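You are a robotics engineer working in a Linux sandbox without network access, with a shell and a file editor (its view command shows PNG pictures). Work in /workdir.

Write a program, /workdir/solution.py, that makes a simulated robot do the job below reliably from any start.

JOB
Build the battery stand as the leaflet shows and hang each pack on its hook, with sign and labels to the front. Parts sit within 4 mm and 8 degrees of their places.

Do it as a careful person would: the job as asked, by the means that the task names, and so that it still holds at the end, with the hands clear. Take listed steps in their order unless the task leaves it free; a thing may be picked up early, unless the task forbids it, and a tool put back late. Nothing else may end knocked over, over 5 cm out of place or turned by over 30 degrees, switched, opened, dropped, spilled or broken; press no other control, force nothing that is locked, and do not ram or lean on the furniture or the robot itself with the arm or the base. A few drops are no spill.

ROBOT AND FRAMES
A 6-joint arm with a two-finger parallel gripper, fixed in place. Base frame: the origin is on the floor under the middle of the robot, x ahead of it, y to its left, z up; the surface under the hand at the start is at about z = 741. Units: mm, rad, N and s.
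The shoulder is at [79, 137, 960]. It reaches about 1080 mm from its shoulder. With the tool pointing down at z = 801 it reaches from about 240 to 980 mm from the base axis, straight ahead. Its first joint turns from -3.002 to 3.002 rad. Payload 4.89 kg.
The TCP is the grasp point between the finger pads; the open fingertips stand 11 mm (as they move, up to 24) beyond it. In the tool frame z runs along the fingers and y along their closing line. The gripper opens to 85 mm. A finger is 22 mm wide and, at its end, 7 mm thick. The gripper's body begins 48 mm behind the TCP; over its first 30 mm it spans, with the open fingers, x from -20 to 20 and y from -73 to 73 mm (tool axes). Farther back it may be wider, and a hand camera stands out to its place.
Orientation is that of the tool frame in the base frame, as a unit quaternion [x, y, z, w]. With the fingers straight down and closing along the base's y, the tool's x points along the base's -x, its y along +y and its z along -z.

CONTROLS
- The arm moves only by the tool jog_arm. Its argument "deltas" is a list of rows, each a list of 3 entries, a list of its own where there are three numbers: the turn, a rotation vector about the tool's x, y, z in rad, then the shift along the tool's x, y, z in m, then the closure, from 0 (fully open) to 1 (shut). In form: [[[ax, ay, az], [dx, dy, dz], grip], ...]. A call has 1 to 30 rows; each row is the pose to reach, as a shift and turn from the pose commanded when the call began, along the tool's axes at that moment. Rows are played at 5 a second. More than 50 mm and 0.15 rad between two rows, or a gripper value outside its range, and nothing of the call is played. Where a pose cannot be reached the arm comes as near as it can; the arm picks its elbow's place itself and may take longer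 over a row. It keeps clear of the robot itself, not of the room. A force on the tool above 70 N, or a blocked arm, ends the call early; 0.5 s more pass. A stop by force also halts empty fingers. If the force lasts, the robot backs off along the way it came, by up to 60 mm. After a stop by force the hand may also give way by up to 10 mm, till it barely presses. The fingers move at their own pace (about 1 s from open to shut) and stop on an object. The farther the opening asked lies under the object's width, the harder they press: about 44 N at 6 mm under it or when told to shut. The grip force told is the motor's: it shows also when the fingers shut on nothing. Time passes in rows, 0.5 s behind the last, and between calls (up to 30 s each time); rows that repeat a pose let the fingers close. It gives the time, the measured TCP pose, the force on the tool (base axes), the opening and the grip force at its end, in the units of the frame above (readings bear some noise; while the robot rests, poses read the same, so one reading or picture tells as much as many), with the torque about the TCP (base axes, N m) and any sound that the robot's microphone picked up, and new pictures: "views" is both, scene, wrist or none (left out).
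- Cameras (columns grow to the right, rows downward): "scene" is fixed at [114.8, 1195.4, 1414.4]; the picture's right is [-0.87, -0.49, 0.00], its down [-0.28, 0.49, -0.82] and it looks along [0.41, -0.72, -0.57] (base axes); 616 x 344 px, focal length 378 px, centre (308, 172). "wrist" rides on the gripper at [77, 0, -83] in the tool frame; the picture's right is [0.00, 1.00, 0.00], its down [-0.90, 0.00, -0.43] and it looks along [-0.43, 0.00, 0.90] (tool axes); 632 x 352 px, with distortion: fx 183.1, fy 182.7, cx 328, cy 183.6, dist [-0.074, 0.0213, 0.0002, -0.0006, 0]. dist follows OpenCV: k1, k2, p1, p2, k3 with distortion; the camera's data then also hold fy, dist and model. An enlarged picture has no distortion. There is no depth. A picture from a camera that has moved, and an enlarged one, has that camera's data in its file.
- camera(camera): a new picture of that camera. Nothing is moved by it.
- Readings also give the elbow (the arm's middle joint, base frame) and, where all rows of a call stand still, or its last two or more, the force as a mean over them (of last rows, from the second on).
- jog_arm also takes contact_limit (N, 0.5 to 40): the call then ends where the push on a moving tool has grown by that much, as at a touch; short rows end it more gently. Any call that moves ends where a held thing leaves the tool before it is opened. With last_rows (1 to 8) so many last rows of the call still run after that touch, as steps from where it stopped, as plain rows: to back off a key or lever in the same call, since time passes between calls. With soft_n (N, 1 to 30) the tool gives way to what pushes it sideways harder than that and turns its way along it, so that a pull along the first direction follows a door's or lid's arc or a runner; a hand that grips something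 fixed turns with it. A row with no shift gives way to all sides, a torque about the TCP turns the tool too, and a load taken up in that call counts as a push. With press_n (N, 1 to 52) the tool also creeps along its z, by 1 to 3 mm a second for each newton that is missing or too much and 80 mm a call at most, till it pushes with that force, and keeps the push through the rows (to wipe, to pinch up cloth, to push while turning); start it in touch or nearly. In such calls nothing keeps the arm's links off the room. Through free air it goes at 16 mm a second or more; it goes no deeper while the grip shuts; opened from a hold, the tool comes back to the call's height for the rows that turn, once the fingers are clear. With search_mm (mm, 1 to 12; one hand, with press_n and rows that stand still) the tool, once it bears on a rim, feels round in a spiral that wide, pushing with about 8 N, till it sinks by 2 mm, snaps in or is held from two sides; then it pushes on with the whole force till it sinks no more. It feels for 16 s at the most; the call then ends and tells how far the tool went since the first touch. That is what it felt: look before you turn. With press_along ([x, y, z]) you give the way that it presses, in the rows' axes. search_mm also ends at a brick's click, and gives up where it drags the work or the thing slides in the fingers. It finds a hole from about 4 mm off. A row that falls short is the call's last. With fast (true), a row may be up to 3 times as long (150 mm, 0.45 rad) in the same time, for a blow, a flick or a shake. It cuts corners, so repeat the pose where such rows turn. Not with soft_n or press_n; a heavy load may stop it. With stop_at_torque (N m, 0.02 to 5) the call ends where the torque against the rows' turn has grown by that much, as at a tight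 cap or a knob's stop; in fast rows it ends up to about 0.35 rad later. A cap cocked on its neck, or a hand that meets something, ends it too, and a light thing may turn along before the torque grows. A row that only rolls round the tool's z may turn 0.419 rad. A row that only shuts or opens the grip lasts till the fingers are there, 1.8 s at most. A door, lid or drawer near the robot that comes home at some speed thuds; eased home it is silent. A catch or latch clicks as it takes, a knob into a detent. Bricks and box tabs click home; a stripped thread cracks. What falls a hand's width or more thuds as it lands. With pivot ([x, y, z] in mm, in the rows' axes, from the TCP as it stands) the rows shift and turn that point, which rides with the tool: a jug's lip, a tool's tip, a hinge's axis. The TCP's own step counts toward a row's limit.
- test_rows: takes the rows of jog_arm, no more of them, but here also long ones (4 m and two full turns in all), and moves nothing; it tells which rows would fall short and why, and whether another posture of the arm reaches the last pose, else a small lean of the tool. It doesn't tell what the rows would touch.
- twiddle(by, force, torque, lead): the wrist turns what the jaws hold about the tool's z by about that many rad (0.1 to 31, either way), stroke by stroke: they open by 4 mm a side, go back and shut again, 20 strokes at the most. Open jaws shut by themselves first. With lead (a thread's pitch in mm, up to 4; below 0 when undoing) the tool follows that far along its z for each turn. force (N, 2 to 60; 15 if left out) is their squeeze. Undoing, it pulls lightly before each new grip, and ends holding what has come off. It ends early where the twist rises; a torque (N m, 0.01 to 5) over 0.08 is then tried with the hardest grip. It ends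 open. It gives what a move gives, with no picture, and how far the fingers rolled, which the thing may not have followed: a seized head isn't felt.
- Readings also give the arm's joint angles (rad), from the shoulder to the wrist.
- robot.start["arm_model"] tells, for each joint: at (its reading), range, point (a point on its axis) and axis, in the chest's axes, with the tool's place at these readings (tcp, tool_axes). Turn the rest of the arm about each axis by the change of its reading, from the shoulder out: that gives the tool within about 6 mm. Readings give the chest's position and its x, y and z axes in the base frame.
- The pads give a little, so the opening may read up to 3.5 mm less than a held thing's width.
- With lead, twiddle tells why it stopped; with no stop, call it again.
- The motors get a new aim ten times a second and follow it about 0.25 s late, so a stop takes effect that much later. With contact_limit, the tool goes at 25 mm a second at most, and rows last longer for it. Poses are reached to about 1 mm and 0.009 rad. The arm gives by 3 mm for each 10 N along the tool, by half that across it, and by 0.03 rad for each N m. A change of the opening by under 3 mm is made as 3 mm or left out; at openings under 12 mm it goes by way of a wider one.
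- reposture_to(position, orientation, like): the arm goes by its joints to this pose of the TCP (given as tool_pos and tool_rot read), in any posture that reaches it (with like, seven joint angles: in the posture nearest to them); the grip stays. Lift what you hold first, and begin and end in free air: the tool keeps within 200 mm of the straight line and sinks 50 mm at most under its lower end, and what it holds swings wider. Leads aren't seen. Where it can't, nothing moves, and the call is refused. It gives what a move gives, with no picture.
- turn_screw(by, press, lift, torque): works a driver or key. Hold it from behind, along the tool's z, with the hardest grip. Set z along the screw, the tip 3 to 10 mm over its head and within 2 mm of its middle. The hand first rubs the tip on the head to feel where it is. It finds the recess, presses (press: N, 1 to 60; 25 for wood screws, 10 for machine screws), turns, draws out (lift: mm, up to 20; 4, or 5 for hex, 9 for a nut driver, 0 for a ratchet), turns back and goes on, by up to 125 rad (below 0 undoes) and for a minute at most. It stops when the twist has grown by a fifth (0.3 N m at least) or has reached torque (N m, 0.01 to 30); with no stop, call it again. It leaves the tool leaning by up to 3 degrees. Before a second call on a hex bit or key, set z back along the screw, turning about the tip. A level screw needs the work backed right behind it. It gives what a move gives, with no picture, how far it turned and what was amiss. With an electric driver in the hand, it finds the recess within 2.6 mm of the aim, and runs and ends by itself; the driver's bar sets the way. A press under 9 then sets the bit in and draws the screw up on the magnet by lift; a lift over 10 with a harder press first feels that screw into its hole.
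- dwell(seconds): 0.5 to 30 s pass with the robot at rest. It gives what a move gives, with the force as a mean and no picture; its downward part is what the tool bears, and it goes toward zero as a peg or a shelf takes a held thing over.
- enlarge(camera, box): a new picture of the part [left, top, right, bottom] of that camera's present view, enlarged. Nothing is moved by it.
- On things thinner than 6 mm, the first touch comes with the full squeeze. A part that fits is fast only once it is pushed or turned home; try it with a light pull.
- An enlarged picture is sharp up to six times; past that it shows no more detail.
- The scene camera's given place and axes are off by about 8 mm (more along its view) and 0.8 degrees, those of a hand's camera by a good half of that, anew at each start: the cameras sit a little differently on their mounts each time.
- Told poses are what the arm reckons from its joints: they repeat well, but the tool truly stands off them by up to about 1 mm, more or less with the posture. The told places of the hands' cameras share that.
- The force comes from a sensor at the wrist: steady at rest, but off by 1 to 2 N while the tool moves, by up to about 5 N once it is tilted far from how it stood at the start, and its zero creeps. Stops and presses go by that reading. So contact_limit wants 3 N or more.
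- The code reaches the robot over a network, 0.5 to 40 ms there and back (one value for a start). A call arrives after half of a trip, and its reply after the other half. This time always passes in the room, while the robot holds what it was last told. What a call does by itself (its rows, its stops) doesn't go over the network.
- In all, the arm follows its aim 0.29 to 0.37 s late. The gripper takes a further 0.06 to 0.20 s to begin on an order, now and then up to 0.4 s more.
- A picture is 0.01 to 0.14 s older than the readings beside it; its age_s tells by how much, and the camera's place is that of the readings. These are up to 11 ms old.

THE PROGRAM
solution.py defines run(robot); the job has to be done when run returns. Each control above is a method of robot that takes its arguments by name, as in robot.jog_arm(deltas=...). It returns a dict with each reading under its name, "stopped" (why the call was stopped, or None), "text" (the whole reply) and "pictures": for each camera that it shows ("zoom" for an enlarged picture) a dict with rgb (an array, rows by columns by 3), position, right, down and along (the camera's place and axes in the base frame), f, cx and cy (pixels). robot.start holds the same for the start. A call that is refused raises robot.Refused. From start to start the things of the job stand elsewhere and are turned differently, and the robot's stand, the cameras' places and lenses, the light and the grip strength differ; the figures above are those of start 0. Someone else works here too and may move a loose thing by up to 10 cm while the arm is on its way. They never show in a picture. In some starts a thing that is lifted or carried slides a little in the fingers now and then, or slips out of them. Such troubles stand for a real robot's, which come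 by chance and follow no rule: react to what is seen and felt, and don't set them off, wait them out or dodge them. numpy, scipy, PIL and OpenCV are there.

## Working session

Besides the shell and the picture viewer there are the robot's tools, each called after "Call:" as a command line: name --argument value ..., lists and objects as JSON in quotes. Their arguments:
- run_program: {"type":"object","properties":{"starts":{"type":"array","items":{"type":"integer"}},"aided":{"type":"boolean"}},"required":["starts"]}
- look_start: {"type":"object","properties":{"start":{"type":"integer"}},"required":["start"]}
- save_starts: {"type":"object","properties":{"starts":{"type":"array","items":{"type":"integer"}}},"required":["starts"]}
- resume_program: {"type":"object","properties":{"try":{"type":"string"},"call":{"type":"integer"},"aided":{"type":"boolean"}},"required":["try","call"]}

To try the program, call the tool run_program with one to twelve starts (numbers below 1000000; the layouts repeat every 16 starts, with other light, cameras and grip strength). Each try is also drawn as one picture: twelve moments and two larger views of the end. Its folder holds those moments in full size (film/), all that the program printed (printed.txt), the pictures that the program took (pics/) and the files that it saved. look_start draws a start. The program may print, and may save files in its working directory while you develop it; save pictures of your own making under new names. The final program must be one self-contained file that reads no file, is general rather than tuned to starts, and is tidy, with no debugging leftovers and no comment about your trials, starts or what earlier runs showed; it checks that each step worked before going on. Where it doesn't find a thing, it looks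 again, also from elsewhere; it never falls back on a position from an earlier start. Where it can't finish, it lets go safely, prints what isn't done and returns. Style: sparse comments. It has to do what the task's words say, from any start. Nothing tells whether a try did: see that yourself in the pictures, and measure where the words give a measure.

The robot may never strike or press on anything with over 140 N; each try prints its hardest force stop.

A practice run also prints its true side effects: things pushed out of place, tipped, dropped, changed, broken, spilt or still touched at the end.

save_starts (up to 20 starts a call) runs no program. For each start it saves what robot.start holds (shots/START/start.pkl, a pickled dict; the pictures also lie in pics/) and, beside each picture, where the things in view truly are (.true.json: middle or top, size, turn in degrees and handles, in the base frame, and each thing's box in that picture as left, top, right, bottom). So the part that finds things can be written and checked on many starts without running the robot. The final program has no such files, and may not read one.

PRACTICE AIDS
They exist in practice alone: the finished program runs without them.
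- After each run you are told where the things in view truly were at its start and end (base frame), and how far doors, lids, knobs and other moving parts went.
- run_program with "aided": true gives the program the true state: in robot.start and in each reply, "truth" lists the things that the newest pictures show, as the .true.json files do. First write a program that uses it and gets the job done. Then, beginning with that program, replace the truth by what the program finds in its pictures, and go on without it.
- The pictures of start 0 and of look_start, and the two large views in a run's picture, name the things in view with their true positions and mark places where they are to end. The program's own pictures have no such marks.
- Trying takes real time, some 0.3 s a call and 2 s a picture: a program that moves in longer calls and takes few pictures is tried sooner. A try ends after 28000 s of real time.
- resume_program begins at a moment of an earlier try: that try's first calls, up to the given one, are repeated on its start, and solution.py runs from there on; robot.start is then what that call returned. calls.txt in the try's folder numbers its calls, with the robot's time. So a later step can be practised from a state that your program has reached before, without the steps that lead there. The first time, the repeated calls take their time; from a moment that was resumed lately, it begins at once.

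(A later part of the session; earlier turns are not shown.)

```bash
cd /workdir && cat src/g_observer.py src/g_survey.py
```

```text
# ---------------------------------------------------------------- looking

class Observer(Mover):
    """Takes pictures and keeps the model of the things true to them."""
    GRAIN = 0.3

    def __init__(self, robot):
        super().__init__(robot)
        self.mounts = {"wrist": Mount(), "scene": Mount()}

    def zoom(self, camera, box, most=np.inf):
        picture = self.robot.enlarge(camera=camera, box=[float(v) for v in box])["pictures"]["zoom"]
        return Shot(picture, self.mounts[camera], self.bulk() + (self.held.solids if self.held else Solids()), most)

    def bulk(self):
        return gripper(self.width).moved(self.tool) + self.chain.links(self.angles)

    def look(self, points, camera="wrist", margin=8):
        """An enlarged picture of the points, and of the margin around them, from where the camera is."""
        lens = self.robot.start["pictures"][camera]
        told = self.tool @ CAMERA if camera == "wrist" else camera_pose(lens)
        q = apply(inv(told @ self.mounts[camera].T), (points[:, None] + margin * CUBE).reshape(-1, 3))
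        rays = np.c_[np.clip(q[:, :2] / np.maximum(q[:, 2:], 5), -2, 2), np.ones(len(q))]
        matrix = np.array([[lens["f"], 0, lens["cx"]], [0, lens["f"], lens["cy"]], [0, 0, 1]])
        pixels = cv2.projectPoints(rays, 0 * X, 0 * X, matrix, np.array(lens.get("dist", np.zeros(5))))[0][:, 0]
        size = np.array(lens["rgb"].shape[1::-1])
        low, high = np.clip(pixels.min(axis=0), 0, size), np.clip(pixels.max(axis=0), 0, size)
        half = np.maximum((high - low) / 2, size / 11.8)
        middle = np.clip((low + high) / 2, half, size - half)
        return self.zoom(camera, [*(middle - half), *(middle + half)], max(q[:, 2].mean(), 80) / self.GRAIN)

    def view(self, points, toward, distance=220, skip=()):
        """Brings the hand's camera to see the points, from as near the direction `toward` as it can."""
        centre = (points.min(axis=0) + points.max(axis=0)) / 2
        distance = max(distance, 2 * norm(points - centre).max())
        things, screens = self.things(), self.things(self.table, *skip)
        load = self.load() if self.held else gripper(85)
        options = []
        for azimuth, tilt, far in itertools.product(range(0, 360, 30), (10, 22, 35, 48), (1, 1.35, 1.7)):
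            back = direction(heading(toward) + azimuth * DEG, tilt * DEG)
            eye = centre + back * distance * far
            cost = norm(back - toward) + 0.3 * far + 0.7 * screens.hide(points, eye).mean()
            for roll, pan in itertools.product(range(0, 360, 45), (-22, 22) if self.held else (0,)):
                T = (pose(eye) @ turn(swing(Z, back)) @ hand((0, 0, 0), heading(back) + roll * DEG, -10 * DEG)
                     @ turn(X * pan * DEG) @ pose(-CAMERA[:3, 3]))
                x, y, z = (apply(inv(T), points) - CAMERA[:3, 3]).T
                missed = ((x < -0.58 * z) | (x > 0.33 * z) | (np.abs(y) > 1.2 * z)).mean()
                options.append((cost + 1.5 * missed + 0.2 * lean(T) + 0.05 * norm(T[:3, 0] - self.aim[:3, 0]), T))
        for _, T in sorted(options, key=lambda option: option[0]):
            route = self.clearance(T, things, load) > 22 and self.route(T)
            if route:
                self.go(T, route)
                if self.closure and not self.held:
                    self.grip(85)
                return
        raise Trouble("the camera can't get a view")

    def tour(self, points, azimuths, tilt=35, distance=220, skip=(), front=None):
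        """Stops at views of the points from these azimuths, in degrees from the front or the robot's side."""
        centre = points.mean(axis=0)
        front = heading(self.chain.points[0] - centre if front is None else front)
        ways = [direction(front + azimuth * DEG, tilt * DEG) for azimuth in azimuths]
        for toward in sorted(ways, key=lambda way: way @ (centre - self.tool[:3, 3])):
            yield self.view(points, toward, distance, skip)

    def screens(self, *skip):
        return self.things(*skip, *(p for p in self.parts if not p.shape.painted))

    def riders(self, part):
        return [p for p in self.parts if p.base is part]

    def update(self, part, T):
        """Moves a part of the model, with all that stands in it."""
        for rider in self.riders(part):
            self.update(rider, T @ inv(part.T) @ rider.T)
        part.T = T

    def match(self, part, T, shots, room, search=True):
        """The score and pose of the best fit of the part near pose T."""
        guess = part.placed(T)
        return fit([(guess, shot) for shot in shots], {guess: room}, self.screens(part), search), guess.T

    def confirm(self, part):
        """Whether the part is still in its place, as seen from where the camera is; refines its pose."""
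        shot, room = self.look(part.corners, margin=12), slack(part.shape)
        score, T = self.match(part, part.T, [shot], room * (1.5, 1.5, 1.5, 0.2, 0.2, 1.5, 0))
        sight = unit(part.centre - shot.T[:3, 3])
        if score < 0.8 * part.shape.least or norm(np.cross(sight, part.placed(T).centre - part.centre)) > 3.5:
            return False
        self.update(part, self.match(part, part.T, part.shots + [shot] * 2, 0.5 * room)[1])
        return True

    def measure(self, *parts):
        """Fits the parts to new pictures; returns those that are not where they were thought to be."""
        points = np.vstack([part.corners for part in parts])
        last = parts[-1]
        front = None if last.shape.twin or last.shape.level or last.T[2, 2] < 0.9 else -last.T[:3, 1]
        views = [[self.look(part.corners, margin=14) for part in parts]
                 for _ in self.tour(points, (-50, 50), skip=parts, front=front)]
        missing = []
        for part, shots in zip(parts, zip(*views)):
            part.shots = list(shots)
            score, T = self.match(part, part.T, shots, slack(part.shape))
            if score > part.shape.least and markings(part.placed(T), shots, self.screens(part)) > -0.1:
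                self.update(part, T)
            else:
                missing.append(part)
        return missing

    def locate(self, *parts):
        """Makes sure of where the parts are, wherever that may be."""
        known = [part for part in parts if not part.lost]
        missing = self.measure(*known) if known else []
        carriers = {part.root for part in missing if part.root.shape.level}
        if carriers:
            for carrier in carriers:
                self.track(carrier)
            missing = self.measure(*missing)
        for part in parts:
            if part.shape.level and part in missing:
                raise Trouble(f"the {part.name} can't be made out")
            if part.lost or part in missing:
                self.find(part)

    def relocate(self, *parts):
        """Locates parts that seem to have been moved."""
        if parts[0].root.shape.level:
            self.track(parts[0].root)
        self.locate(*parts)

    def spot(self, part, looks, shots, centre, radius, doubt=0.0):
        """Searches the shots for a level part; `looks` is its shape with all that it carries."""
        family, room = self.family(part), leeway(2, 2, min(doubt, 1.5), 0, 0, 1, 0.004 * (doubt > 0))
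        for _ in range(3):
            fits = []
            for merit, guess in search(part, shots, self.things(*family), centre, radius, doubt):
                for T in (guess.T, guess.T @ FLIP):
                    found = Part(part.name, looks, T, guess.scale)
                    score = fit([(found, shot) for shot in shots], {found: room}, self.screens(*family))
                    fits.append((score + merit, score, found))
            _, score, found = best_of(fits)
            if score > looks.least:
                return found
        return None

    def track(self, part):
        """Finds the foot or a board anew, keeping the hand above wherever it may have been moved to."""
        family = [p for p in self.family(part) if not p.lost]
        looks = Shape([box.moved(pose(D[:3, 3] / part.scale, D[:3, :3])) for p in family
                       for D in [inv(part.T) @ p.T] for box in p.shape.boxes], min(1.3 * part.shape.least, 0.4), level=True)
        zone = Part("zone", Shape([Box(*looks.size[:2] / 2 + 100, (0, looks.size[2]))]), part.T)
        sunk = part.T[2, 3] + looks.size[2] + 25 - self.load().moved(self.aim).corners()[:, 2].min()
        self.go(self.raised(self.aim, self.aim[2, 3] + max(sunk, 0)))
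        with self.avoiding(zone):
            shots = self.overview(self.floor(part.centre))
        found = self.spot(part, looks, shots, self.floor(part.centre), 260)
        if found and norm(part.placed(found.T).corners - part.corners).max() > 3:
            self.update(part, found.T)

    def overview(self, centre):
        return [self.look(ring(centre, 230)) for _ in self.tour(ring(centre, 160), (-120, 0, 120), 25, 380)]

    def floor(self, point):
        return np.r_[point[:2], self.table.T[2, 3]]

    def family(self, part):
        return [part] + [p for rider in self.riders(part) for p in self.family(rider)]

    def find(self, part):
        """Searches the table for a loose part, beginning where it was last."""
        finds = []
        part.lost, part.base = True, None
        for rider in self.riders(part):
            rider.base = None
        for lead in self.leads(part):
            finds.append(self.examine(part, lead))
            if finds[-1][0] > 1.35 * part.shape.least:
                break
        score, T, shots = best_of(finds)
        if score < part.shape.least:
            raise Trouble(f"the {part.name} is nowhere to be seen")
        part.T, part.shots, part.lost, part.strayed = T, shots, False, True

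    def leads(self, part):
        """Poses in which the part may be, from wide views."""
        if part.solids.gap(self.things()) < 3:
            yield part.placed(part.T)
        for centre in [part.centre] + [p.centre for p in self.parts if p.shape in (FOOT, *RACKS)]:
            centre, visited = self.floor(centre), []
            for _, lead in search(part, self.overview(centre), self.things(), centre, 260):
                if len(visited) < 2 and all(norm(lead.centre - spot) > 30 for spot in visited):
                    visited.append(lead.centre)
                    yield lead

    def examine(self, part, lead):
        """Looks closely where the part seems to lie; returns the best rating, its pose and the pictures."""
        radius = norm(part.shape.size) / 2 + 25
        points = np.vstack([ring(lead.centre, 0.7 * radius), lead.corners])
        with self.avoiding(lead):
            shots = [self.look(points, margin=20) for _ in self.tour(points, (-120, 0, 120), skip=[lead])]
        poses = [self.match(part, lead.T, shots, 4 * slack(part.shape))[1]]
        poses += [guess.T for _, guess in search(part, shots, self.things(), self.floor(lead.centre), radius)]
        rating, T = best_of(self.rate(part, T, shots) for T in poses)
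        return rating, self.right_way_round(part, T, shots), shots

    def rate(self, part, T, shots):
        """Fits the part near pose T and rates that by every view, by its paint and by how it rests."""
        score, T = self.match(part, T, shots, slack(part.shape))
        guess, screens = part.placed(T), self.screens(part)
        worst = min(self.match(part, T, [shot], leeway(), False)[0] for shot in shots)
        paint = min(painted_share(guess, shots, screens) / 0.35, 1)
        misfit = np.clip((abs(guess.solids.gap(self.things(part))) - 2) / 40, 0, 0.15)
        return (score + worst) / 2 * paint - misfit + 0.2 * markings(guess, shots, screens), T

    def right_way_round(self, part, T, shots, handicap=0.0):
        """Of the poses that fill the same space as T, the one that explains the most edges."""
        body = Solids.of([box for box in part.shape.painted if box.half.max() > 5]).corners() * part.scale
        size, middle, fits = np.ptp(body, axis=0), pose((body.min(axis=0) + body.max(axis=0)) / 2), []
        for Q in QUARTER_TURNS:
            if np.allclose(np.abs(apply(Q, size)), size):
                rating, U = self.rate(part, T @ middle @ Q @ inv(middle), shots)
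                solids = part.placed(U).solids + self.screens(part)
                count = sum(Edges(part.placed(U), shot, solids + shot.cover).count for shot in shots)
                fits.append(((rating - 0.15 - 0.08 * (U[2, 2] < -0.9) - handicap * bool(fits)) * count, U))
        return best_of(fits)[1]


class Surveyor(Observer):
    """Finds the foot, the boards and the cameras' true poses before the work begins."""

    def lookout(self, bearing):
        at = np.r_[self.chain.points[0, :2], TABLE_HEIGHT + 335] + 475 * direction(bearing, 90 * DEG)
        self.go(self.raised(hand(at, bearing, 10 * DEG), at[2]))

    def panorama(self, bearing):
        self.lookout(bearing)
        return self.look(ring(self.floor(self.chain.points[0] + 620 * direction(bearing, 90 * DEG)), 450))

    def sight_fingers(self):
        """Sets the hand's camera by how it sees the open fingers."""
        fingers, mount = Part("fingers", OPEN_FINGERS, self.tool), self.mounts["wrist"]
        points = OPEN_FINGERS.points
        groups = [points] + [points[s * points[:, 1] > 30] for s in SIDES]
        sightings = [(fingers, self.look(fingers.world(group), margin=16)) for group in groups]
        fits = []
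        for y, z in itertools.product((-4, 4), range(-12, 13, 6)):
            mount.T = shift(0, y, z)
            fit(sightings[:1], {mount: leeway(4, 3, 3, 0.5, 0.5, 0.5)})
            fits.append((fit(sightings, {mount: leeway(1, 1, 1, 0.3, 0.3, 0.3)}), mount.T))
        mount.T = best_of(fits)[1]
        return sightings

    def spot_foot(self):
        first = self.chain.bearing(self.tool[:3, 3])
        for bearing in (first, 0, 0.6, -0.6, 1.2, -1.2):
            shot = self.panorama(bearing)
            foot = self.spot(Part("foot", FOOT, scale=0.96), FOOT, [shot], self.floor(self.tool[:3, 3]), 700, 14)
            if foot:
                return foot
        raise Trouble("the foot is nowhere to be seen")

    def spot_board(self, shape, foot, shots):
        boxes = [box.moved(pose(spot)) for _, kind, spot in RACKS[shape] for box in kind.boxes]
        looks = Shape(shape.boxes + boxes, least=0.33, level=True)
        for offsets in ((), (-50, 50), (-15, 15)):
            shots += [self.panorama(self.chain.bearing(foot.centre) + offset * DEG) for offset in offsets]
            board = self.spot(Part("board", shape, scale=foot.scale), looks, shots, foot.T[:3, 3], 550, 2)
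            if board:
                return board
        raise Trouble("a parts board is nowhere to be seen")

    def spot_leaflet(self, board, shots):
        """Looks for the leaflet's easel behind a board."""
        leaflet, x = Part("leaflet", LEAFLET), apply(inv(self.wall.T), board.centre)[0]
        for reach in (120, 280):
            fits = [self.match(leaflet, self.wall.at(x + aside, 213), shots, leeway(12, 10, 0.5, 0, 0, 2))
                    for aside in range(-reach, reach + 1, 40)]
            score, leaflet.T = best_of(fits)
            if score > LEAFLET.least:
                return leaflet
            shots = shots + [self.panorama(self.chain.bearing(board.centre))]
        raise Trouble("the leaflet is nowhere to be seen")

    def calibrate(self, foot, fingers, shots):
        """Fits the foot and the hand's camera to each other, in views from all round."""
        mount, sightings = self.mounts["wrist"], [(foot, shot) for shot in shots]
        fit(sightings, {foot: leeway(3, 3, 3, 0, 0, 1, 0.005), mount: leeway(0.5, 0.5, 0.3, 0.4, 0.4, 0.1)})
        fit(fingers * 6 + sightings,
            {foot: leeway(1, 1, 1, 0, 0, 0.5, 0.005), mount: leeway(0.7, 0.7, 0.5, 0.3, 0.3, 0.1)})
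        self.table.T = shift(z=foot.T[2, 3])
        if min(self.match(foot, foot.T, [shot], 0.2 * slack(FOOT), False)[0] for shot in shots) < FOOT.least:
            raise Trouble("the views of the foot don't agree")

    def circle(self, foot):
        """Pictures of the foot with the hand turned three ways."""
        bearing = self.chain.bearing(foot.centre)
        for yaw, tilt in ((-85, 5), (0, 30), (85, 5)):
            poses = (hand(foot.centre, bearing + share * yaw * DEG, tilt * DEG)
                     @ pose(-CAMERA[:3, 3] - distance * direction(np.pi, 10 * DEG))
                     for share in (1, 0.7, 0.4) for distance in (300, 350, 400))
            things, load = self.things(), self.load()
            self.go(next((T for T in poses if self.clearance(T, things, load) > 25), self.aim))
            yield self.look(foot.corners, margin=20)

    def survey(self):
        """Returns the foot; the other parts go into the model where their boards should hold them."""
        self.parts = [part for part in self.parts if part.shape in (TABLE, PEDESTAL, WALL)]
        self.lookout(self.chain.bearing(self.tool[:3, 3]))
        fingers = self.sight_fingers()
        foot = self.spot_foot()
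        self.parts.append(foot)
        shots, close = [], []
        for offset in (-28, 0, 28):
            shots.append(self.panorama(self.chain.bearing(foot.centre) + offset * DEG))
            close.append(self.look(foot.corners, margin=45))
        again = self.spot(foot, FOOT, close, self.floor(foot.centre), 150, 14)
        if not again:
            raise Trouble("the foot is not where it seemed to be")
        foot.T, foot.scale = again.T, again.scale
        self.calibrate(foot, fingers, close)
        boards = {}
        for shape in RACKS:
            boards[shape] = self.spot_board(shape, foot, shots)
            self.parts.append(boards[shape])
        a, b = (board.T for board in boards.values())
        line = (b - a)[:3, 3] * np.sign((b - a)[:3, 3] @ a[:3, 0])
        self.wall.T, self.wall.lost = upright((a + b)[:3, 3] / 2, heading(line)), False
        self.parts.append(self.spot_leaflet(boards[FRAME_BOARD], shots))
        self.calibrate(foot, fingers, close + list(self.circle(foot)))
        for board in boards.values():
            board.scale = foot.scale
            T = pose(self.floor(board.T[:3, 3]), board.T[:3, :3])
            board.T = self.match(board, T, shots, 2 * slack(board.shape))[1]
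        self.sight_scene([foot, *boards.values()])
        for shape, board in boards.items():
            board.shape = shape
            self.parts += [Part(name, kind, board.at(*spot), foot.scale, board) for name, kind, spot in RACKS[shape]]
        self.sort_packs(shots)
        return foot

    def sight_scene(self, parts):
        """Sets the fixed camera by how it sees these parts."""
        mount = self.mounts["scene"]
        wide = self.look(np.vstack([part.corners for part in parts]), "scene", 50)
        fit([(part, wide) for part in parts], {mount: leeway(6, 6, 12, 0.7, 0.7, 0.7)})
        fit([(part, self.look(part.corners, "scene", 20)) for part in parts], {mount: leeway(2, 2, 4, 0.1, 0.1, 0.2)})

    def sort_packs(self, shots):
        """Tells by their colours which pack stands in which pocket."""
        packs = [part for part in self.parts if part.shape in PACKS.values()]

        def likeness(pack, T):
            seen = [colours(pack.placed(T), Box(18, (-1.5, -1.5), (25, 88)), shot, Solids()) for shot in shots]
            return sum(np.median(tint(rgb, pack.shape.paints[0])) for rgb in seen if rgb is not None)

        order = max(itertools.permutations(pack.T for pack in packs), key=lambda poses: sum(map(likeness, packs, poses)))
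        for pack, T in zip(packs, order):
            pack.T = T
```

```bash
cd /workdir && cat src/a_geom.py src/b_parts.py src/c_kit.py; awk 'length>118{print FILENAME": "FNR": "length}' src/*.py
```

```text
"""Builds the battery stand from its leaflet. Lengths are in mm, angles in rad."""
import collections
import contextlib
import functools
import itertools

import cv2
import numpy as np
from scipy import ndimage
from scipy.sparse.csgraph import dijkstra
from scipy.spatial.transform import Rotation

X, Y, Z = np.eye(3)
DEG = np.pi / 180
SIDES = (-1, 1)
CUBE = np.array(list(itertools.product(SIDES, repeat=3)))
RNG = np.random.default_rng(0)


class Trouble(Exception):
    """A step that did not work out."""


# ---------------------------------------------------------------- geometry

def pose(at=(0, 0, 0), rot=None):
    T = np.eye(4)
    T[:3, 3] = at
    if rot is not None:
        T[:3, :3] = rot
    return T


def shift(x=0, y=0, z=0):
    return pose((x, y, z))


def turn(vector):
    return pose(rot=cv2.Rodrigues(np.array(vector, float))[0])


def turn_of(T):
    return Rotation.from_matrix(T[:3, :3]).as_rotvec()


def inv(T):
    return pose(-T[:3, :3].T @ T[:3, 3], T[:3, :3].T)


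def apply(T, points):
    return np.asarray(points, float) @ T[:3, :3].T + T[:3, 3]


def norm(v):
    return np.linalg.norm(v, axis=-1)


def unit(v):
    return v / np.maximum(norm(v), 1e-9)[..., None]


def wrap(angle):
    return (angle + np.pi) % (2 * np.pi) - np.pi


def heading(v):
    return np.arctan2(v[1], v[0])


def upright(at, yaw):
    return pose(at) @ turn(Z * yaw)


def swing(a, b):
    """The shortest turn from direction a to direction b, as a rotation vector."""
    axis = np.cross(a, b)
    return unit(axis) * np.arctan2(norm(axis), a @ b)


def hand(at, yaw, tilt=0.0):
    """A tool pose whose camera faces yaw and whose fingers lean that way by tilt."""
    return upright(at, yaw) @ turn(Y * (np.pi - tilt))


def direction(azimuth, tilt):
    """The unit vector that leans from straight up by tilt, toward azimuth."""
    return np.array([np.cos(azimuth) * np.sin(tilt), np.sin(azimuth) * np.sin(tilt), np.cos(tilt)])


def lean(T):
    """How far a tool pose is from pointing straight down."""
    return np.arccos(np.clip(-T[2, 2], -1, 1))


def best_of(results):
    """The result whose first entry is the highest."""
    return max(results, key=lambda result: result[0])


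def ring(centre, radius):
    return centre + radius * np.array([direction(a * DEG, 90 * DEG) for a in range(0, 360, 30)])


FLIP = turn(Z * np.pi)
QUARTER_TURNS = sorted((pose(rot=R.round()) for R in Rotation.create_group("O").as_matrix()),
                       key=lambda T: (-T[2, 2], -np.trace(T)))


class Box:
    """A rounded box; unpainted ones only stand in the way and are not looked for."""

    def __init__(self, x, y, z, paint=None, radius=0.0, frame=np.eye(4)):
        low, high = np.array([sorted(v) if np.ndim(v) else (-v, v) for v in (x, y, z)], float).T
        self.frame = frame @ pose((low + high) / 2)
        self.half = (high - low) / 2
        self.paint, self.radius = paint, radius

    def moved(self, T):
        return Box(*self.half, self.paint, self.radius, T @ self.frame)


class Solids:
    """Boxes in one frame, for tests on many points, rays or other boxes at once."""

    def __init__(self, frames=(), halves=()):
        self.frames = np.reshape(frames, (-1, 4, 4))
        self.halves = np.reshape(halves, (-1, 3))
        self.centres, self.axes = self.frames[:, :3, 3], self.frames[:, :3, :3]

    @classmethod
    def of(cls, boxes):
        return cls([box.frame for box in boxes], [box.half for box in boxes])

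    def __add__(self, other):
        return Solids(np.concatenate([self.frames, other.frames]), np.vstack([self.halves, other.halves]))

    def moved(self, T, scale=1.0):
        frames = self.frames.copy()
        frames[:, :3, 3] *= scale
        return Solids(T @ frames, self.halves * scale)

    def corners(self):
        return np.vstack([apply(frame, CUBE * half) for frame, half in zip(self.frames, self.halves)])

    def local(self, points):
        return (points[None] - self.centres[:, None]) @ self.axes

    def distances(self, points):
        return norm(np.maximum(np.abs(self.local(points)) - self.halves[:, None], 0))

    def contain(self, points):
        return (self.distances(points) == 0).any(axis=0)

    def hide(self, points, eye):
        start = self.local(eye[None])
        way = self.local(points) - start + 1e-9
        a, b = (-self.halves[:, None] - start) / way, (self.halves[:, None] - start) / way
        enter, leave = np.minimum(a, b).max(axis=2), np.maximum(a, b).min(axis=2)
        return ((0 < enter) & (enter < leave) & (enter < 1)).any(axis=0)

    def gap(self, other, limit=30.0):
        """The least room between these boxes and the others, up to limit; negative on overlap."""
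        j, i = np.nonzero(other.distances(self.centres) - norm(self.halves) < limit)
        A, B = self.axes[i].transpose(0, 2, 1), other.axes[j].transpose(0, 2, 1)
        crossed = np.cross(A[:, :, None], B[:, None]).reshape(-1, 9, 3)
        lines = np.concatenate([A, B, unit(crossed + 1e-6 * A[:, :1])], axis=1)
        room = (np.abs(lines @ (self.centres[i] - other.centres[j])[..., None])
                - np.abs(lines @ self.axes[i]) @ self.halves[i, :, None]
                - np.abs(lines @ other.axes[j]) @ other.halves[j, :, None])
        return room.max(axis=1).min(initial=limit)


class Shape:
    """Boxes, with points inside them and along their edges to look for in pictures.

    least: the share of its edges that has to show for it to count as seen.
    pinches: (closing axis, width, spot) for each way to grip it, the usual one first.
    marks: (patch, busy) for patches on its front and back that show print or a hole, or are plain.
    twin: it is the same when turned front to back. level: it stands flat on the table."""

    def __init__(self, boxes, least=0.0, outlines=(), pinches=(), marks=(), twin=False, level=False):
        self.boxes, self.least, self.pinches, self.marks = boxes, least, pinches, marks
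        self.twin, self.level = twin, level
        self.solids = Solids.of(boxes)
        self.painted = [box for box in boxes if box.paint]
        rows = [row for box in self.painted for row in self.edges(box)]
        for start, end, out, paint in outlines:
            start, end, out = (np.array(v, float) for v in (start, end, out))
            rows += [(p, unit(end - start), out, 0 * out, 0 * out, 0, paint) for p in self.spread(start, end)]
        if rows:
            (self.points, self.tangents, self.a, self.b, self.air,
             self.radii, self.paints) = map(np.array, zip(*rows))
        if self.painted:
            self.corners = np.vstack([apply(box.frame, CUBE * box.half) for box in self.painted])
            self.centre = (self.corners.min(axis=0) + self.corners.max(axis=0)) / 2
            self.size = np.ptp(self.corners, axis=0)
            self.levers = norm(np.cross(np.eye(3)[:, None], self.points - self.centre)).mean(axis=1)

    def edges(self, box):
        """Rows of point, tangent, the two faces' normals, the way into the open, radius and paint."""
        for i, sa, sb in itertools.product(range(3), SIDES, SIDES):
            j, k = (i + 1) % 3, (i + 2) % 3
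            axes, reach = box.frame[:3, :3].T, box.half[i] - box.radius
            if reach < 0.5:
                continue
            a, b = sa * axes[j], sb * axes[k]
            middle = box.frame[:3, 3] + a * box.half[j] + b * box.half[k]
            points = self.spread(middle - reach * axes[i], middle + reach * axes[i])
            sides = np.array([a + b, a - b, b - a])
            vacant = np.array([~self.solids.contain(points + 0.1 * side) for side in sides]).T
            for point, free in zip(points, vacant):
                if free.sum() % 2:
                    radius = box.radius * free[0]
                    yield point - radius * (a + b), axes[i], a, b, sides[free][0], radius, box.paint

    def faces(self):
        """Spots on the painted faces, and their normals."""
        spots, normals = [], []
        for box, axis, side in itertools.product(self.painted, range(3), SIDES):
            local = RNG.uniform(-0.7, 0.7, (int(2 + 2 * np.sqrt(box.half.prod() / box.half[axis])), 3))
            local[:, axis] = side
            spots += list(apply(box.frame, local * box.half))
            normals += [side * box.frame[:3, axis]] * len(local)
        return np.array(spots), np.array(normals)

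    @staticmethod
    def spread(start, end):
        count = int(np.ceil(2.2 * np.sqrt(norm(end - start))))
        return start + np.outer((np.arange(count) + 1) / (count + 1), end - start)


class Part:
    """A shape at a pose (x along its front, y to its back, z up), and the part it stands in."""

    def __init__(self, name, shape, T=np.eye(4), scale=1.0, base=None):
        self.name, self.shape, self.T, self.scale, self.base = name, shape, T, scale, base
        self.lost = self.strayed = False
        self.shots = []

    @property
    def centre(self):
        return self.world(self.shape.centre)

    @property
    def corners(self):
        return self.world(self.shape.corners)

    @property
    def solids(self):
        return self.shape.solids.moved(self.T, self.scale)

    @property
    def root(self):
        return self.base.root if self.base else self

    def at(self, x=0, y=0, z=0):
        return self.T @ pose(np.array([x, y, z]) * self.scale)

    def world(self, points):
        return apply(self.T, np.array(points) * self.scale)

    def placed(self, T):
        return Part(self.name, self.shape, T, self.scale)


# ---------------------------------------------------------------- the kit, at scale 1

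HOOK_PLACES = {"orange": -58, "green": 0, "blue": 58}
HOLE = np.array([0, 0, 82])
PEG = [(0, -72, 12.2), (0, -64, 11.7), (0, -48.5, 8), (0, -32.5, 8)]


def pocket(x, y, inner, top):
    a, b = inner
    return ([Box(a + 3, (s * b, s * (b + 3)), (8, top), "wood", frame=shift(x, y)) for s in SIDES]
            + [Box((s * a, s * (a + 3)), b, (8, top), "wood", frame=shift(x, y)) for s in SIDES])


FOOT = Shape([Box(122, 58, (0, 12), "red", 1.3)]
             + [Box(12.3, 12.3, (12, 50), "black", frame=shift(100 * s, 30)) for s in SIDES],
             least=0.48, level=True)
POST = Shape([Box(8, 8, (0, 137), "black")] + [Box(8, (3.4 * s, 8 * s), (137, 175), "black") for s in SIDES],
             least=0.35, pinches=[(axis, 16, (0, 0, z)) for z in (140, 120, 95) for axis in (1, 0)], twin=True)
BAR = Shape([Box(109.2, 3, (0, 22), "white", 0.5)]
            + [Box((109.2 * s, 121 * s), 5.7, (0, 22), "white", 1.0) for s in SIDES]
            + [Box(1.6, 3, (22, 27), "white", frame=shift(x + 12.5 * s))
               for x in HOOK_PLACES.values() for s in SIDES],
            least=0.3, twin=True,
            pinches=[(1, 6, (x, 0, 18.5)) for x in (0, -29, 29)]
            + [(2, 22, (x, 0, 11)) for x in (-29, 29, -110, 110)])
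HOOK = Shape([Box(8, 6.5, (20, 28), "steel", 0.6),
              Box(2, (-4, -50), (6, 10), "steel", 2),
              Box(2, (2, -11), 2, "steel", 2, shift(0, -48.5, 8) @ turn(-X * 13.5 * DEG))]
             + [Box(8, (3.5 * s, 6.5 * s), (0, 20), "steel") for s in SIDES],
             least=0.3, pinches=[(1, 13, (0, 0, 22.5)), (0, 16, (0, 0, 20)), (2, 28, (0, 0, 14))])
SIGN = Shape([Box(108, 3, (20, 68), "yellow", 0.5)]
             + [Box((91.2 * s, 108 * s), 3, (0, 20), "yellow") for s in SIDES]
             + [Box((80 * s, 91.2 * s), 5, (0, 20), "yellow") for s in SIDES],
             least=0.42, marks=[(Box(85, (3 * s, 3 * s), (34, 54)), s < 0) for s in SIDES],
             pinches=[(1, 6, (x, 0, 42)) for x in (0, -29, 29)] + [(2, 48, (x, 0, 44)) for x in (0, -29, 29)])
PACKS = {paint: Shape([Box(24, 1.5, (0, 92), paint, 0.4), Box(23, 8, (0, 60))], least=0.42,
                      pinches=[(1, 3, (18 * s, 0, 74)) for s in SIDES] + [(0, 48, (0, 0, z)) for z in (50, 30)],
                      marks=[(Box(x, (1.5 * s, 1.5 * s), z), busy) for s in SIDES for x, z, busy in (
                          (19, (64, 72), s < 0), (7, (76, 89), True),
                          ((9, 21), (77, 88), False), ((-9, -21), (77, 88), False))])
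         for paint in HOOK_PLACES}
FRAME_BOARD = Shape([Box(135, 85, (0, 8), "wood", 0.8)] + pocket(0, 0, (108.6, 5.6), 21)
                    + pocket(0, -62, (121.6, 6.4), 14)
                    + pocket(-50, 60, (8.6, 8.6), 36) + pocket(50, 60, (8.6, 8.6), 36), least=0.2, level=True)
HOOK_BOARD = Shape([Box(120, 90, (0, 8), "wood", 0.8), Box(102, (-18, -12), (8, 42), "wood", 0.5)]
                   + [box for x in (-78, 0, 78) for box in pocket(x, 55, (24.6, 8.6), 26)],
                   least=0.2, level=True)

# Where the parts come on their boards.
RACKS = {FRAME_BOARD: [("post", POST, (-50, 60, 8)), ("post", POST, (50, 60, 8)),
                       ("cross bar", BAR, (0, -62, 8)), ("sign", SIGN, (0, 0, 8))],
         HOOK_BOARD: [("hook", HOOK, (x, -15, 22)) for x in (-78, 0, 78)]
         + [(f"{paint} pack", PACKS[paint], (x, 55, 8)) for paint, x in zip(PACKS, (0, 78, -78))]}

LEAFLET = Shape([Box(209, (0, 2), (0, 297), "white", frame=shift(0, -93, 2.5) @ turn(-X * 28 * DEG)),
                 Box(208, (-15, 96), (0, 130)), Box(208, (48, 90), (0, 250))], least=0.35, level=True)
# Bounds on the wall and its shelf, from the middle of the table, which is midway between the boards.
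WALL = Shape([Box(1500, (335, 600), (0, 1200)), Box(1500, (45, 600), (625, 1200))])
TABLE = Shape([Box(2000, 2000, (-50, 0))])
PEDESTAL = Shape([Box((-160, 170), 150, (0, 1000))])
TABLE_HEIGHT = 741

CAMERA = pose((77, 0.5, -83.2), np.array([[0, 1, 0], [-0.9027, 0, -0.4303], [-0.4303, 0, 0.9027]]).T)
OPEN_HAND = Solids.of([Box(20, 78, (-90, 25)), Box((-56, 108), 24, (-130, -70))])
OPEN_FINGERS = Shape([], outlines=[line for s in SIDES for line in (
    ((-11, 42.5 * s, -24), (-11, 42.5 * s, 4), -s * Y, "black"),
    ((-5, 42.7 * s, 11), (5, 42.7 * s, 11), -s * Y, "black"),
    ((11, 48.95 * s, -1), (11, 48.95 * s, 5), s * Y, "black"),
    ((10, 43.5 * s, 8.35), (10, 48.5 * s, 8.35), Z, "black"),
    ((16, 9 * s, -51.75), (16, 15 * s, -51.75), Z, "black"))])


def fingertip(width):
    """How far the fingertips stand beyond the TCP at this opening."""
    return np.sqrt(57.15 ** 2 - (width / 2 - 5) ** 2) - 32.7


@functools.lru_cache(maxsize=200)
def gripper(width):
    """The bulk of the hand and its camera at this opening, in the tool's frame."""
    y, z = width / 2, fingertip(width)
    boxes = [Box(20, 20, (-52, -62)), Box(31, 43, (-60, -80)), Box(40, 43, (-80, -150)),
             Box((-46, 42), 42, (-150, -300)), Box((-56, -30), 19, (-79, -121)),
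             Box(18, 23, (-29, -1), frame=CAMERA), Box((30, 75), 15, (-98, -128))]
    for s in SIDES:
        boxes += [Box(11, (s * y, s * (y + 6.5)), (z - 4, z - 38)),
                  Box(7, (s * y, s * (y + 6.5)), (z, z - 4)),
                  Box(8, (s * (y + 6), s * (y + 13)), (z - 10, z - 40)),
                  Box(20, (s * (y + 1), s * (y + 16)), (z - 37, -62)),
                  Box(15, (s * (y + 10), s * (y + 34)), (z - 45, z - 68)),
                  Box(15, (s * 20, s * max(y + 34, 65)), (z - 68, -90))]
    return Solids.of(boxes)
src/e_finder.py: 101: 121
src/g_observer.py: 152: 124
src/g_survey.py: 131: 121
src/h_handler.py: 149: 120
src/h_handler.py: 209: 119
src/h_handler.py: 287: 125
```

```bash
cd /workdir && cat src/d_vision.py src/e_finder.py
```

```text
# ---------------------------------------------------------------- seeing

TINTS = {"red": (4, -4, 0, -1.2), "orange": (4, -4, 0, -1.2), "yellow": (0, 6, -6, -2.7),
         "green": (-6, 6, 0, -0.9), "blue": (-5, 0, 5, -1), "black": (-3, -3, 0, 28.3),
         "white": (-9, 0, 12, -12.7), "steel": (-12, 0, 12, 3.8), "wood": (12, -18, 0, 32)}


def tint(rgb, paint):
    """A number that is positive on this paint, and lower by one or more on what lies around it."""
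    return np.log(rgb + 12) @ np.float32(TINTS[paint][:3]) + TINTS[paint][3]


def camera_pose(picture):
    return pose(picture["position"], np.array([picture[k] for k in ("right", "down", "along")]).T)


class Shot:
    """An undistorted picture, shrunk to a focal length of `most` pixels at the most.

    Shots from one camera share its `mount`; `cover` is the robot's own bulk at the time."""

    def __init__(self, picture, mount, cover, most=np.inf):
        k = min(1.0, most / picture["f"])
        rgb = cv2.resize(picture["rgb"].astype(np.float32), None, fx=k, fy=k, interpolation=cv2.INTER_AREA)
        self.rgb = cv2.GaussianBlur(rgb, (0, 0), 0.7)
        self.told, self.mount, self.cover = camera_pose(picture), mount, cover
        self.f, self.centre = picture["f"] * k, np.array([picture["cx"], picture["cy"]]) * k - 0.5

    @property
    def T(self):
        return self.told @ self.mount.T

    def project(self, points):
        q = apply(inv(self.T), points)
        return q[..., :2] / np.maximum(q[..., 2:], 1) * self.f + self.centre

    def inside(self, pixels, border=3):
        return ((pixels > border) & (pixels < np.array(self.rgb.shape[1::-1]) - 1 - border)).all(axis=-1)

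    def sample(self, pixels, image=None):
        flat = pixels.reshape(len(pixels), -1, 2).astype(np.float32)
        out = cv2.remap(self.rgb if image is None else image, flat, None, cv2.INTER_LINEAR,
                        borderMode=cv2.BORDER_REPLICATE)
        return out.reshape(pixels.shape[:-1] + out.shape[2:])


class Mount:
    """How a camera sits off its told pose."""

    def __init__(self):
        self.T, self.scale = np.eye(4), 1.0


class Edges:
    """A part's edges as a shot should show them, and the contrast found across each."""
    STEP = 0.5

    def __init__(self, part, shot, solids):
        shape, self.part, self.shot = part.shape, part, shot
        eye = shot.T[:3, 3]
        view = unit(apply(inv(part.T), eye) / part.scale - shape.points)
        a, b = (view * shape.a).sum(1), (view * shape.b).sum(1)
        drawn = norm(shape.b) == 0
        crease = (a > 0) & (b > 0)
        out = unit(np.where((crease | drawn)[:, None], shape.a + shape.b,
                            np.abs(b)[:, None] * shape.a + np.abs(a)[:, None] * shape.b))
        local = shape.points + shape.radii[:, None] * out
        keep = drawn | (a * b < 0) | (np.minimum(a, b) > 0.12) & (shape.radii < 1.2)
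        keep &= shot.inside(shot.project(part.world(local)))
        keep[keep] = drawn[keep] | ~solids.hide(part.world((local + 0.5 * (shape.air + view))[keep]), eye)
        self.index = np.flatnonzero(keep)
        self.count = len(self.index)
        self.local, self.crease, self.paints = local[keep], crease[keep], shape.paints[keep]
        self.pixels = shot.project(part.world(self.local))
        self.along = unit(shot.project(part.world(self.local + shape.tangents[keep])) - self.pixels)
        self.normal = self.along[:, ::-1] * (1, -1)
        outward = shot.project(part.world(self.local + out[keep])) - self.pixels
        self.normal *= np.sign((self.normal * outward).sum(1))[:, None]

    def slopes(self, thing):
        """Pixels across each edge for a unit of shift, turn or growth of a part or mount."""
        shot, part = self.shot, self.part
        q = apply(inv(shot.T), part.world(self.local))
        pull = np.c_[self.normal, -(self.normal * q[:, :2]).sum(1) / q[:, 2]] * shot.f / q[:, 2:]
        if thing is shot.mount:
            return -np.c_[pull, np.cross(q, pull), np.zeros(self.count)]
        if thing is not part:
            return np.zeros((self.count, 7))
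        pull = pull @ shot.T[:3, :3].T @ part.T[:3, :3]
        return np.c_[pull, np.cross(self.local * part.scale, pull), (self.local * pull).sum(1)]

    def measure(self, reach):
        self.offsets = np.arange(-reach, reach + 0.1, self.STEP)
        wide = np.arange(-reach - 2.5, reach + 2.6, self.STEP)
        line = self.pixels[:, None] + wide[:, None] * self.normal[:, None]
        rgb = sum(self.shot.sample(line + k * self.along[:, None]) for k in (-1.6, 0, 1.6)) / 3
        slope = norm(rgb[:, 7:-3] - rgb[:, 3:-7])
        contrast = slope / np.sqrt(rgb[:, 5:-5].mean(2) + 30)
        strength = contrast ** 2 / (contrast ** 2 + 0.8) * (0.7 + 0.3 * np.tanh(contrast / 4))
        # A pale part melts into overexposed ground, so an edge that is missing there counts for little.
        glare = np.clip((rgb.mean(2) - 225) / 20, 0, 1) * np.isin(self.paints, ("white", "steel"))[:, None]
        middle = len(wide) // 2
        self.weight = np.where(self.crease, 0.5, 1.0) * (1 - 0.7 * glare[:, middle - 4:middle + 5].min(1))
        for paint in set(self.paints):
            rows = (self.paints == paint) & ~self.crease
            value = tint(rgb[rows], paint)
            strength[rows] *= 0.62 + 0.38 * np.tanh(value[:, :-10] - value[:, 10:] + 2 * glare[rows, 10:])
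        left, right = np.roll(slope, 1, 1), np.roll(slope, -1, 1)
        peak = (slope > left) & (slope >= right) & self.shot.inside(line[:, 5:-5], 1)
        peak &= slope > 0.3 * ndimage.maximum_filter1d(slope, 15, axis=1)
        peak[:, [0, -1]] = False
        self.strength = strength * peak
        self.places = self.offsets + peak * self.STEP * (right - left) / (4 * slope - 2 * (left + right) + 1e-6)

    def spread(self, width):
        """Edge strength by offset, each peak widened to `width` pixels."""
        size = int(2 * width / self.STEP)
        bowl = -0.5 * (np.arange(-size, size + 1) * self.STEP / width) ** 2
        return np.exp(ndimage.grey_dilation(np.log(self.strength + 1e-3), structure=bowl[None]))

    def nearest(self, moved, width):
        merit = self.strength * np.exp(-0.5 * ((self.places - moved[:, None]) / width) ** 2)
        pick = np.arange(self.count), merit.argmax(1)
        return self.places[pick], merit[pick]


def nudge(thing, step):
    thing.T = thing.T @ pose(step[:3]) @ turn(step[3:6])
    thing.scale += step[6]


def leeway(x=0, y=0, z=0, pitch=0, roll=0, yaw=0, scale=0, frame=np.eye(4)):
    """How far a thing may be off, in a frame given in its own; the angles are in degrees here."""
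    R, ways = frame[:3, :3], np.eye(7)
    ways[:3, :3] = ways[3:6, 3:6] = R
    ways[:3, 3:6] = np.cross(frame[:3, 3], R.T).T
    return ways * [x, y, z, pitch * DEG, roll * DEG, yaw * DEG, scale]


def slack(shape):
    """How far a part may be off where it was last seen."""
    angles = np.minimum(1.5 / shape.levers / DEG, 2.5) * (Z if shape.level else 1)
    return leeway(1.5, 1.5, 0.2 if shape.level else 0.8, *angles, frame=pose(shape.centre))


def best_guess(groups, slopes, total):
    """The move, in units of leeway, that lays the most edges onto contrast."""
    swings = np.concatenate([norm(J) for J in slopes])
    picks = -total[None]
    for size in (1.3, 0.4, 0.15, 0.06):
        width = float(np.clip(np.median(swings) * size * 0.2, 1.0, 8))
        tries = np.vstack([picks, picks[RNG.integers(len(picks), size=1200)]
                           + size * RNG.standard_normal((1200, len(total)))])
        merit = 0
        for group, J in zip(groups, slopes):
            rows = np.arange(0, group.count, 1 + len(swings) // 900)
            table = (group.spread(width) * group.weight[:, None])[rows]
            columns = np.rint((J[rows] @ tries.T - group.offsets[0]) / group.STEP).astype(int)
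            merit += np.take_along_axis(table, columns.clip(0, table.shape[1] - 1), 1).mean(0) * group.count
        merit = merit / len(swings) - 0.004 * ((tries + total) ** 2).sum(1)
        picks = tries[np.argsort(-merit)[:20]]
    return picks[0]


def fit(sightings, free, others=Solids(), search=True, trust=0.5):
    """Moves the free things, within their leeways, so that (part, shot) pairs match the pictures.

    Returns the share of the edges that lie on contrast afterwards."""
    total = np.zeros(7 * len(free))
    score = 0.0
    for width in (None, 2.0, 1.2, 1.0)[0 if search else 1:]:
        groups = [Edges(part, shot, part.solids + others + shot.cover) for part, shot in sightings]
        groups = [g for g in groups if g.count]
        if sum(g.count for g in groups) < 12:
            return 0.0
        slopes = [np.hstack([g.slopes(thing) @ room for thing, room in free.items()]) for g in groups]
        for group, J in zip(groups, slopes):
            group.measure(int(3 * width + 1 if width else np.clip(3 * np.percentile(norm(J), 80), 6, 90)))
        step = np.zeros_like(total) if width else best_guess(groups, slopes, total)
        for _ in range(4 if width else 0):
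            found = [g.nearest(J @ step, width) for g, J in zip(groups, slopes)]
            places, merit = (np.concatenate(v) for v in zip(*found))
            J, weight = np.vstack(slopes), np.concatenate([g.weight for g in groups])
            score = merit @ weight / weight.sum()
            weighted = J.T * merit * weight * trust
            step = np.linalg.solve(weighted @ J + np.eye(len(total)), weighted @ places - total)
        total += step
        for (thing, room), share in zip(free.items(), step.reshape(-1, 7)):
            nudge(thing, room @ share)
    return score


def painted_share(part, shots, others):
    """The share of the part's faces that show its paint."""
    spots, normals = part.shape.faces
    points, votes = part.world(spots + 0.1 * normals), [False]
    for shot in shots:
        eye, pixels = shot.T[:3, 3], shot.project(points)
        seen = shot.inside(pixels) & ~(part.solids + others + shot.cover).hide(points, eye)
        seen &= (unit(eye - points) @ part.T[:3, :3] * normals).sum(1) > 0.3
        votes += list(tint(shot.sample(pixels), part.shape.paints[0])[seen] > 0)
    return np.mean(votes)


def colours(part, patch, shot, others):
    """The colours that a shot shows on a patch of a part's front or back; None if it doesn't show."""
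    grid = np.array(list(itertools.product(np.linspace(-1, 1, 25), [0], np.linspace(-1, 1, 9))))
    outward, eye = part.T[:3, 1] * np.sign(patch.frame[1, 3]), shot.T[:3, 3]
    points = part.world(apply(patch.frame, grid * patch.half))
    pixels = shot.project(points)
    seen = shot.inside(pixels) & ~(others + shot.cover).hide(points, eye) & (unit(eye - points) @ outward > 0.2)
    return shot.sample(pixels[seen]) if seen.mean() > 0.5 else None


def markings(part, shots, others):
    """How well the part's print, holes and plain patches agree with the shots, from -1 to 1."""
    votes = []
    for (patch, busy), shot in itertools.product(part.shape.marks, shots):
        rgb = colours(part, patch, shot, others)
        if rgb is not None:
            # Differences between near samples, which a sheen or a soft shadow hardly changes.
            unrest = (rgb[27:] - rgb[:-27]).std(axis=0).mean() / (rgb.mean(axis=0).max() + 12)
            votes.append(np.tanh(np.log(unrest / 0.055 + 1e-6)) * (1 if busy else -1))
    return (np.mean(votes) + min(votes)) / 2 if votes else 0.0


class Traces:
    """A shot's edges, sorted by the way that they face; those of known things count for little."""
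    WAYS = 16

    def __init__(self, shot, paint, known, centre):
        self.shot = shot
        self.per_mm = shot.f / max(apply(inv(shot.T), centre)[2], 150)
        slopes = np.stack([cv2.Sobel(shot.rgb, -1, 1 - k, k) for k in (0, 1)], axis=-1)
        steepest = np.take_along_axis(slopes, norm(slopes).argmax(2)[..., None, None], 2)[:, :, 0]
        self.rows, self.columns = at = np.nonzero(cv2.Canny(*cv2.split((8 * steepest).astype(np.int16)), 90, 90))
        contrast = norm(norm(slopes[at])) / 4 / np.sqrt(shot.rgb[at].mean(1) + 30)
        self.strength = contrast ** 2 / (contrast ** 2 + 1.5) * self.novelty(known + shot.cover)[at]
        value = cv2.GaussianBlur(tint(shot.rgb, paint), (0, 0), 1.0)
        rise = np.c_[cv2.Sobel(value, -1, 1, 0)[at], cv2.Sobel(value, -1, 0, 1)[at]] / 2
        self.polarity = np.tanh((rise * unit(steepest[at])).sum(1))
        self.ways = self.way(steepest[at])

    def way(self, normals):
        return np.rint(np.arctan2(normals[..., 1], normals[..., 0]) * self.WAYS / (2 * np.pi)).astype(int) % self.WAYS

    def novelty(self, known):
        mask = np.ones(self.shot.rgb.shape[:2], np.float32)
        for frame, half in zip(known.frames, known.halves):
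            corners = apply(frame, CUBE * half)
            if apply(inv(self.shot.T), corners)[:, 2].min() < 5 or half.max() > 500:
                continue
            pixels = self.shot.project(corners).astype(np.int32)
            outline = cv2.convexHull(pixels)
            cv2.polylines(mask, [outline, pixels[[1, 3, 7, 5]]], True, 0.35, int(3 + 2 * self.per_mm))
            if half[:2].min() < 45:
                cv2.fillConvexPoly(mask, outline, 0.35)
        return mask

    def image(self, values):
        image = np.zeros(self.shot.rgb.shape[:2], np.float32)
        image[self.rows, self.columns] = values
        return image

    def interest(self, points):
        """How much there is near each point that the known things don't explain."""
        pixels = self.shot.project(points)
        near = cv2.GaussianBlur(self.image(self.strength ** 4), (0, 0), 4 * self.per_mm) * 10 * self.per_mm
        seen = np.tanh(2 * ndimage.map_coordinates(near, pixels.T[::-1], order=0))
        return 0.01 + np.where(self.shot.inside(pixels), seen, 0.02)

    def widen(self, mm):
        size = max(mm * self.per_mm, 1.0)
        disc = cv2.getStructuringElement(cv2.MORPH_ELLIPSE, (2 * round(size) + 1,) * 2)
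        maps = []
        for way in range(self.WAYS):
            facing = np.cos((self.ways - way) * 2 * np.pi / self.WAYS)
            values = self.strength * facing ** 6 * (0.62 - 0.38 * np.sign(facing) * self.polarity)
            maps.append(cv2.GaussianBlur(cv2.dilate(self.image(values), disc), (0, 0), 0.6 * size))
        self.maps = np.pad(np.array(maps) - 0.5 * np.mean(maps, axis=0), ((0, 0), (1, 1), (1, 1)))

    def rate(self, poses, shape, rows):
        """For each pose of the shape, how well these rows of its edge points lie on traces."""
        poses = (inv(self.shot.T) @ poses).astype(np.float32)
        q, a, b = (v[rows].astype(np.float32) @ poses[:, :3, :3].transpose(0, 2, 1)
                   for v in (shape.points, shape.a, shape.b))
        q += poses[:, None, :3, 3]
        sees_a, sees_b = (-np.einsum("ijk,ijk->ij", q, v)[..., None] for v in (a, b))
        normals = unit(np.sign(sees_a) * (sees_a * b[..., :2] - sees_b * a[..., :2]))
        radii = shape.radii[rows, None].astype(np.float32)
        weight = ((sees_a * sees_b < 0) + 0.3 * ((sees_a > 0) & (sees_b > 0) & (radii < 1.2)))[..., 0]
        pixels = (q[..., :2] + radii * normals) / np.maximum(q[..., 2:], 1) * self.shot.f + self.shot.centre
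        pixels = np.clip(pixels + 1.5, 0, np.array(self.maps.shape[:0:-1]) - 1).astype(int)
        values = self.maps[self.way(normals), pixels[..., 1], pixels[..., 0]]
        return (values * weight).sum(1) / (weight.sum(1) + 1)


def poses_of(places, turns, scales=1.0):
    poses = np.tile(np.eye(4), (len(places), 1, 1))
    poses[:, :3, :3], poses[:, :3, 3] = turns.as_matrix() * np.reshape(scales, (-1, 1, 1)), places
    return poses


def search(part, shots, known, centre, radius, doubt=0.0):
    """The likeliest poses of a part that lies within radius of a centre on the table, best first.

    doubt: how far the table's height, and the part's length, may be off."""
    shape = part.shape
    traces = [Traces(shot, shape.paints[0], known, centre) for shot in shots]
    axes, quarters = Z if shape.level else np.ones(3), Rotation.create_group("C2" if shape.level else "O")

    def rate(poses, count):
        low = (poses[:, 2, :3] @ shape.corners.T).min(axis=1) + poses[:, 2, 3] - centre[2]
        poses[:, 2, 3] += np.clip(low, -1.5 - doubt, 1.5 + doubt if shape.level else 200) - low
        rows = RNG.permutation(len(shape.points))[:count]
        merit = np.concatenate([np.mean([t.rate(chunk, shape, rows) for t in traces], axis=0)
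                                for chunk in np.array_split(poses, 1 + len(poses) // 500)])
        return merit - np.clip((low - 15 - doubt) / 500, 0, 0.05)

    def vary(poses, size):
        n = len(poses)
        steps = size * RNG.standard_t(2, (n, 7)) * (RNG.random((n, 7)) < 0.5)
        turns = Rotation.from_rotvec(steps[:, 3:6] / shape.levers * axes + (RNG.random((n, 1)) < 0.15)
                                     * quarters[RNG.integers(len(quarters), size=n)].as_rotvec())
        scales = np.clip(1 + steps[:, 6] / 250, *((part.scale + s * doubt / 250) / norm(poses[:, :3, 0]) for s in SIDES))
        pivots = np.where(RNG.random((n, 1)) < 0.5, shape.centre, RNG.choice(shape.points, n))
        return poses @ poses_of(steps[:, :3] + pivots - turns.apply(pivots) * scales[:, None], turns, scales)

    count = 24000
    heights = np.r_[RNG.exponential(25, 270000), RNG.uniform(0, 30 if shape.level else 220, 30000)]
    seeds = centre + np.c_[RNG.uniform(-radius, radius, (len(heights), 2)), heights]
    odds = np.prod([t.interest(seeds) for t in traces], axis=0) ** (4 / len(traces))
    tilts = RNG.standard_normal((count, 3)) * RNG.choice((0.03, 0.15, 0.4), (count, 1)) * axes
    turns = (Rotation.from_rotvec(tilts) * Rotation.from_rotvec(np.outer(RNG.uniform(0, 2 * np.pi, count), Z))
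             * quarters[RNG.integers(len(quarters), size=count)])
    anchors = turns.apply(RNG.choice(shape.points, count)) * part.scale
    poses = poses_of(RNG.choice(seeds, count, p=odds / odds.sum()) - anchors, turns, part.scale)
    coarsest = np.clip(shape.levers.max() / 12, 3.5, 9)
    for size, keep in zip(np.geomspace(coarsest, 1.2, 4), (160, 70, 30, 14)):
        for t in traces:
            t.widen(size)
        poses = poses[np.argsort(-rate(poses, 60 if len(poses) > 1000 else 400))]
        poses = poses[distinct(poses[:3000], shape, 2 * size, keep)]
        for _ in range(5):
            brood = vary(np.repeat(poses, 30, axis=0), 0.6 * size)
            brood[::30] = poses
            poses = brood[30 * np.arange(len(poses)) + rate(brood, 60 + 3000 // keep).reshape(-1, 30).argmax(1)]
    merit = rate(poses, 1000)
    order = np.argsort(-merit)
    order = order[distinct(poses[order], shape, 3, 6)]
    return [(m, Part(part.name, shape, pose(T[:3, 3], unit(T[:3, :3])), norm(T[:3, 0])))
            for m, T in zip(merit[order], poses[order])]


def distinct(poses, shape, apart, most):
    """The indices of the first poses that differ from each other by this many mm."""
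    marks = np.c_[shape.corners, np.ones(len(shape.corners))][:8:3] @ poses.transpose(0, 2, 1)
    left, chosen = np.arange(len(poses)), []
    while len(left) and len(chosen) < most:
        chosen.append(left[0])
        left = left[norm(marks[left] - marks[left[0]]).max(axis=1) > apart]
    return chosen
```

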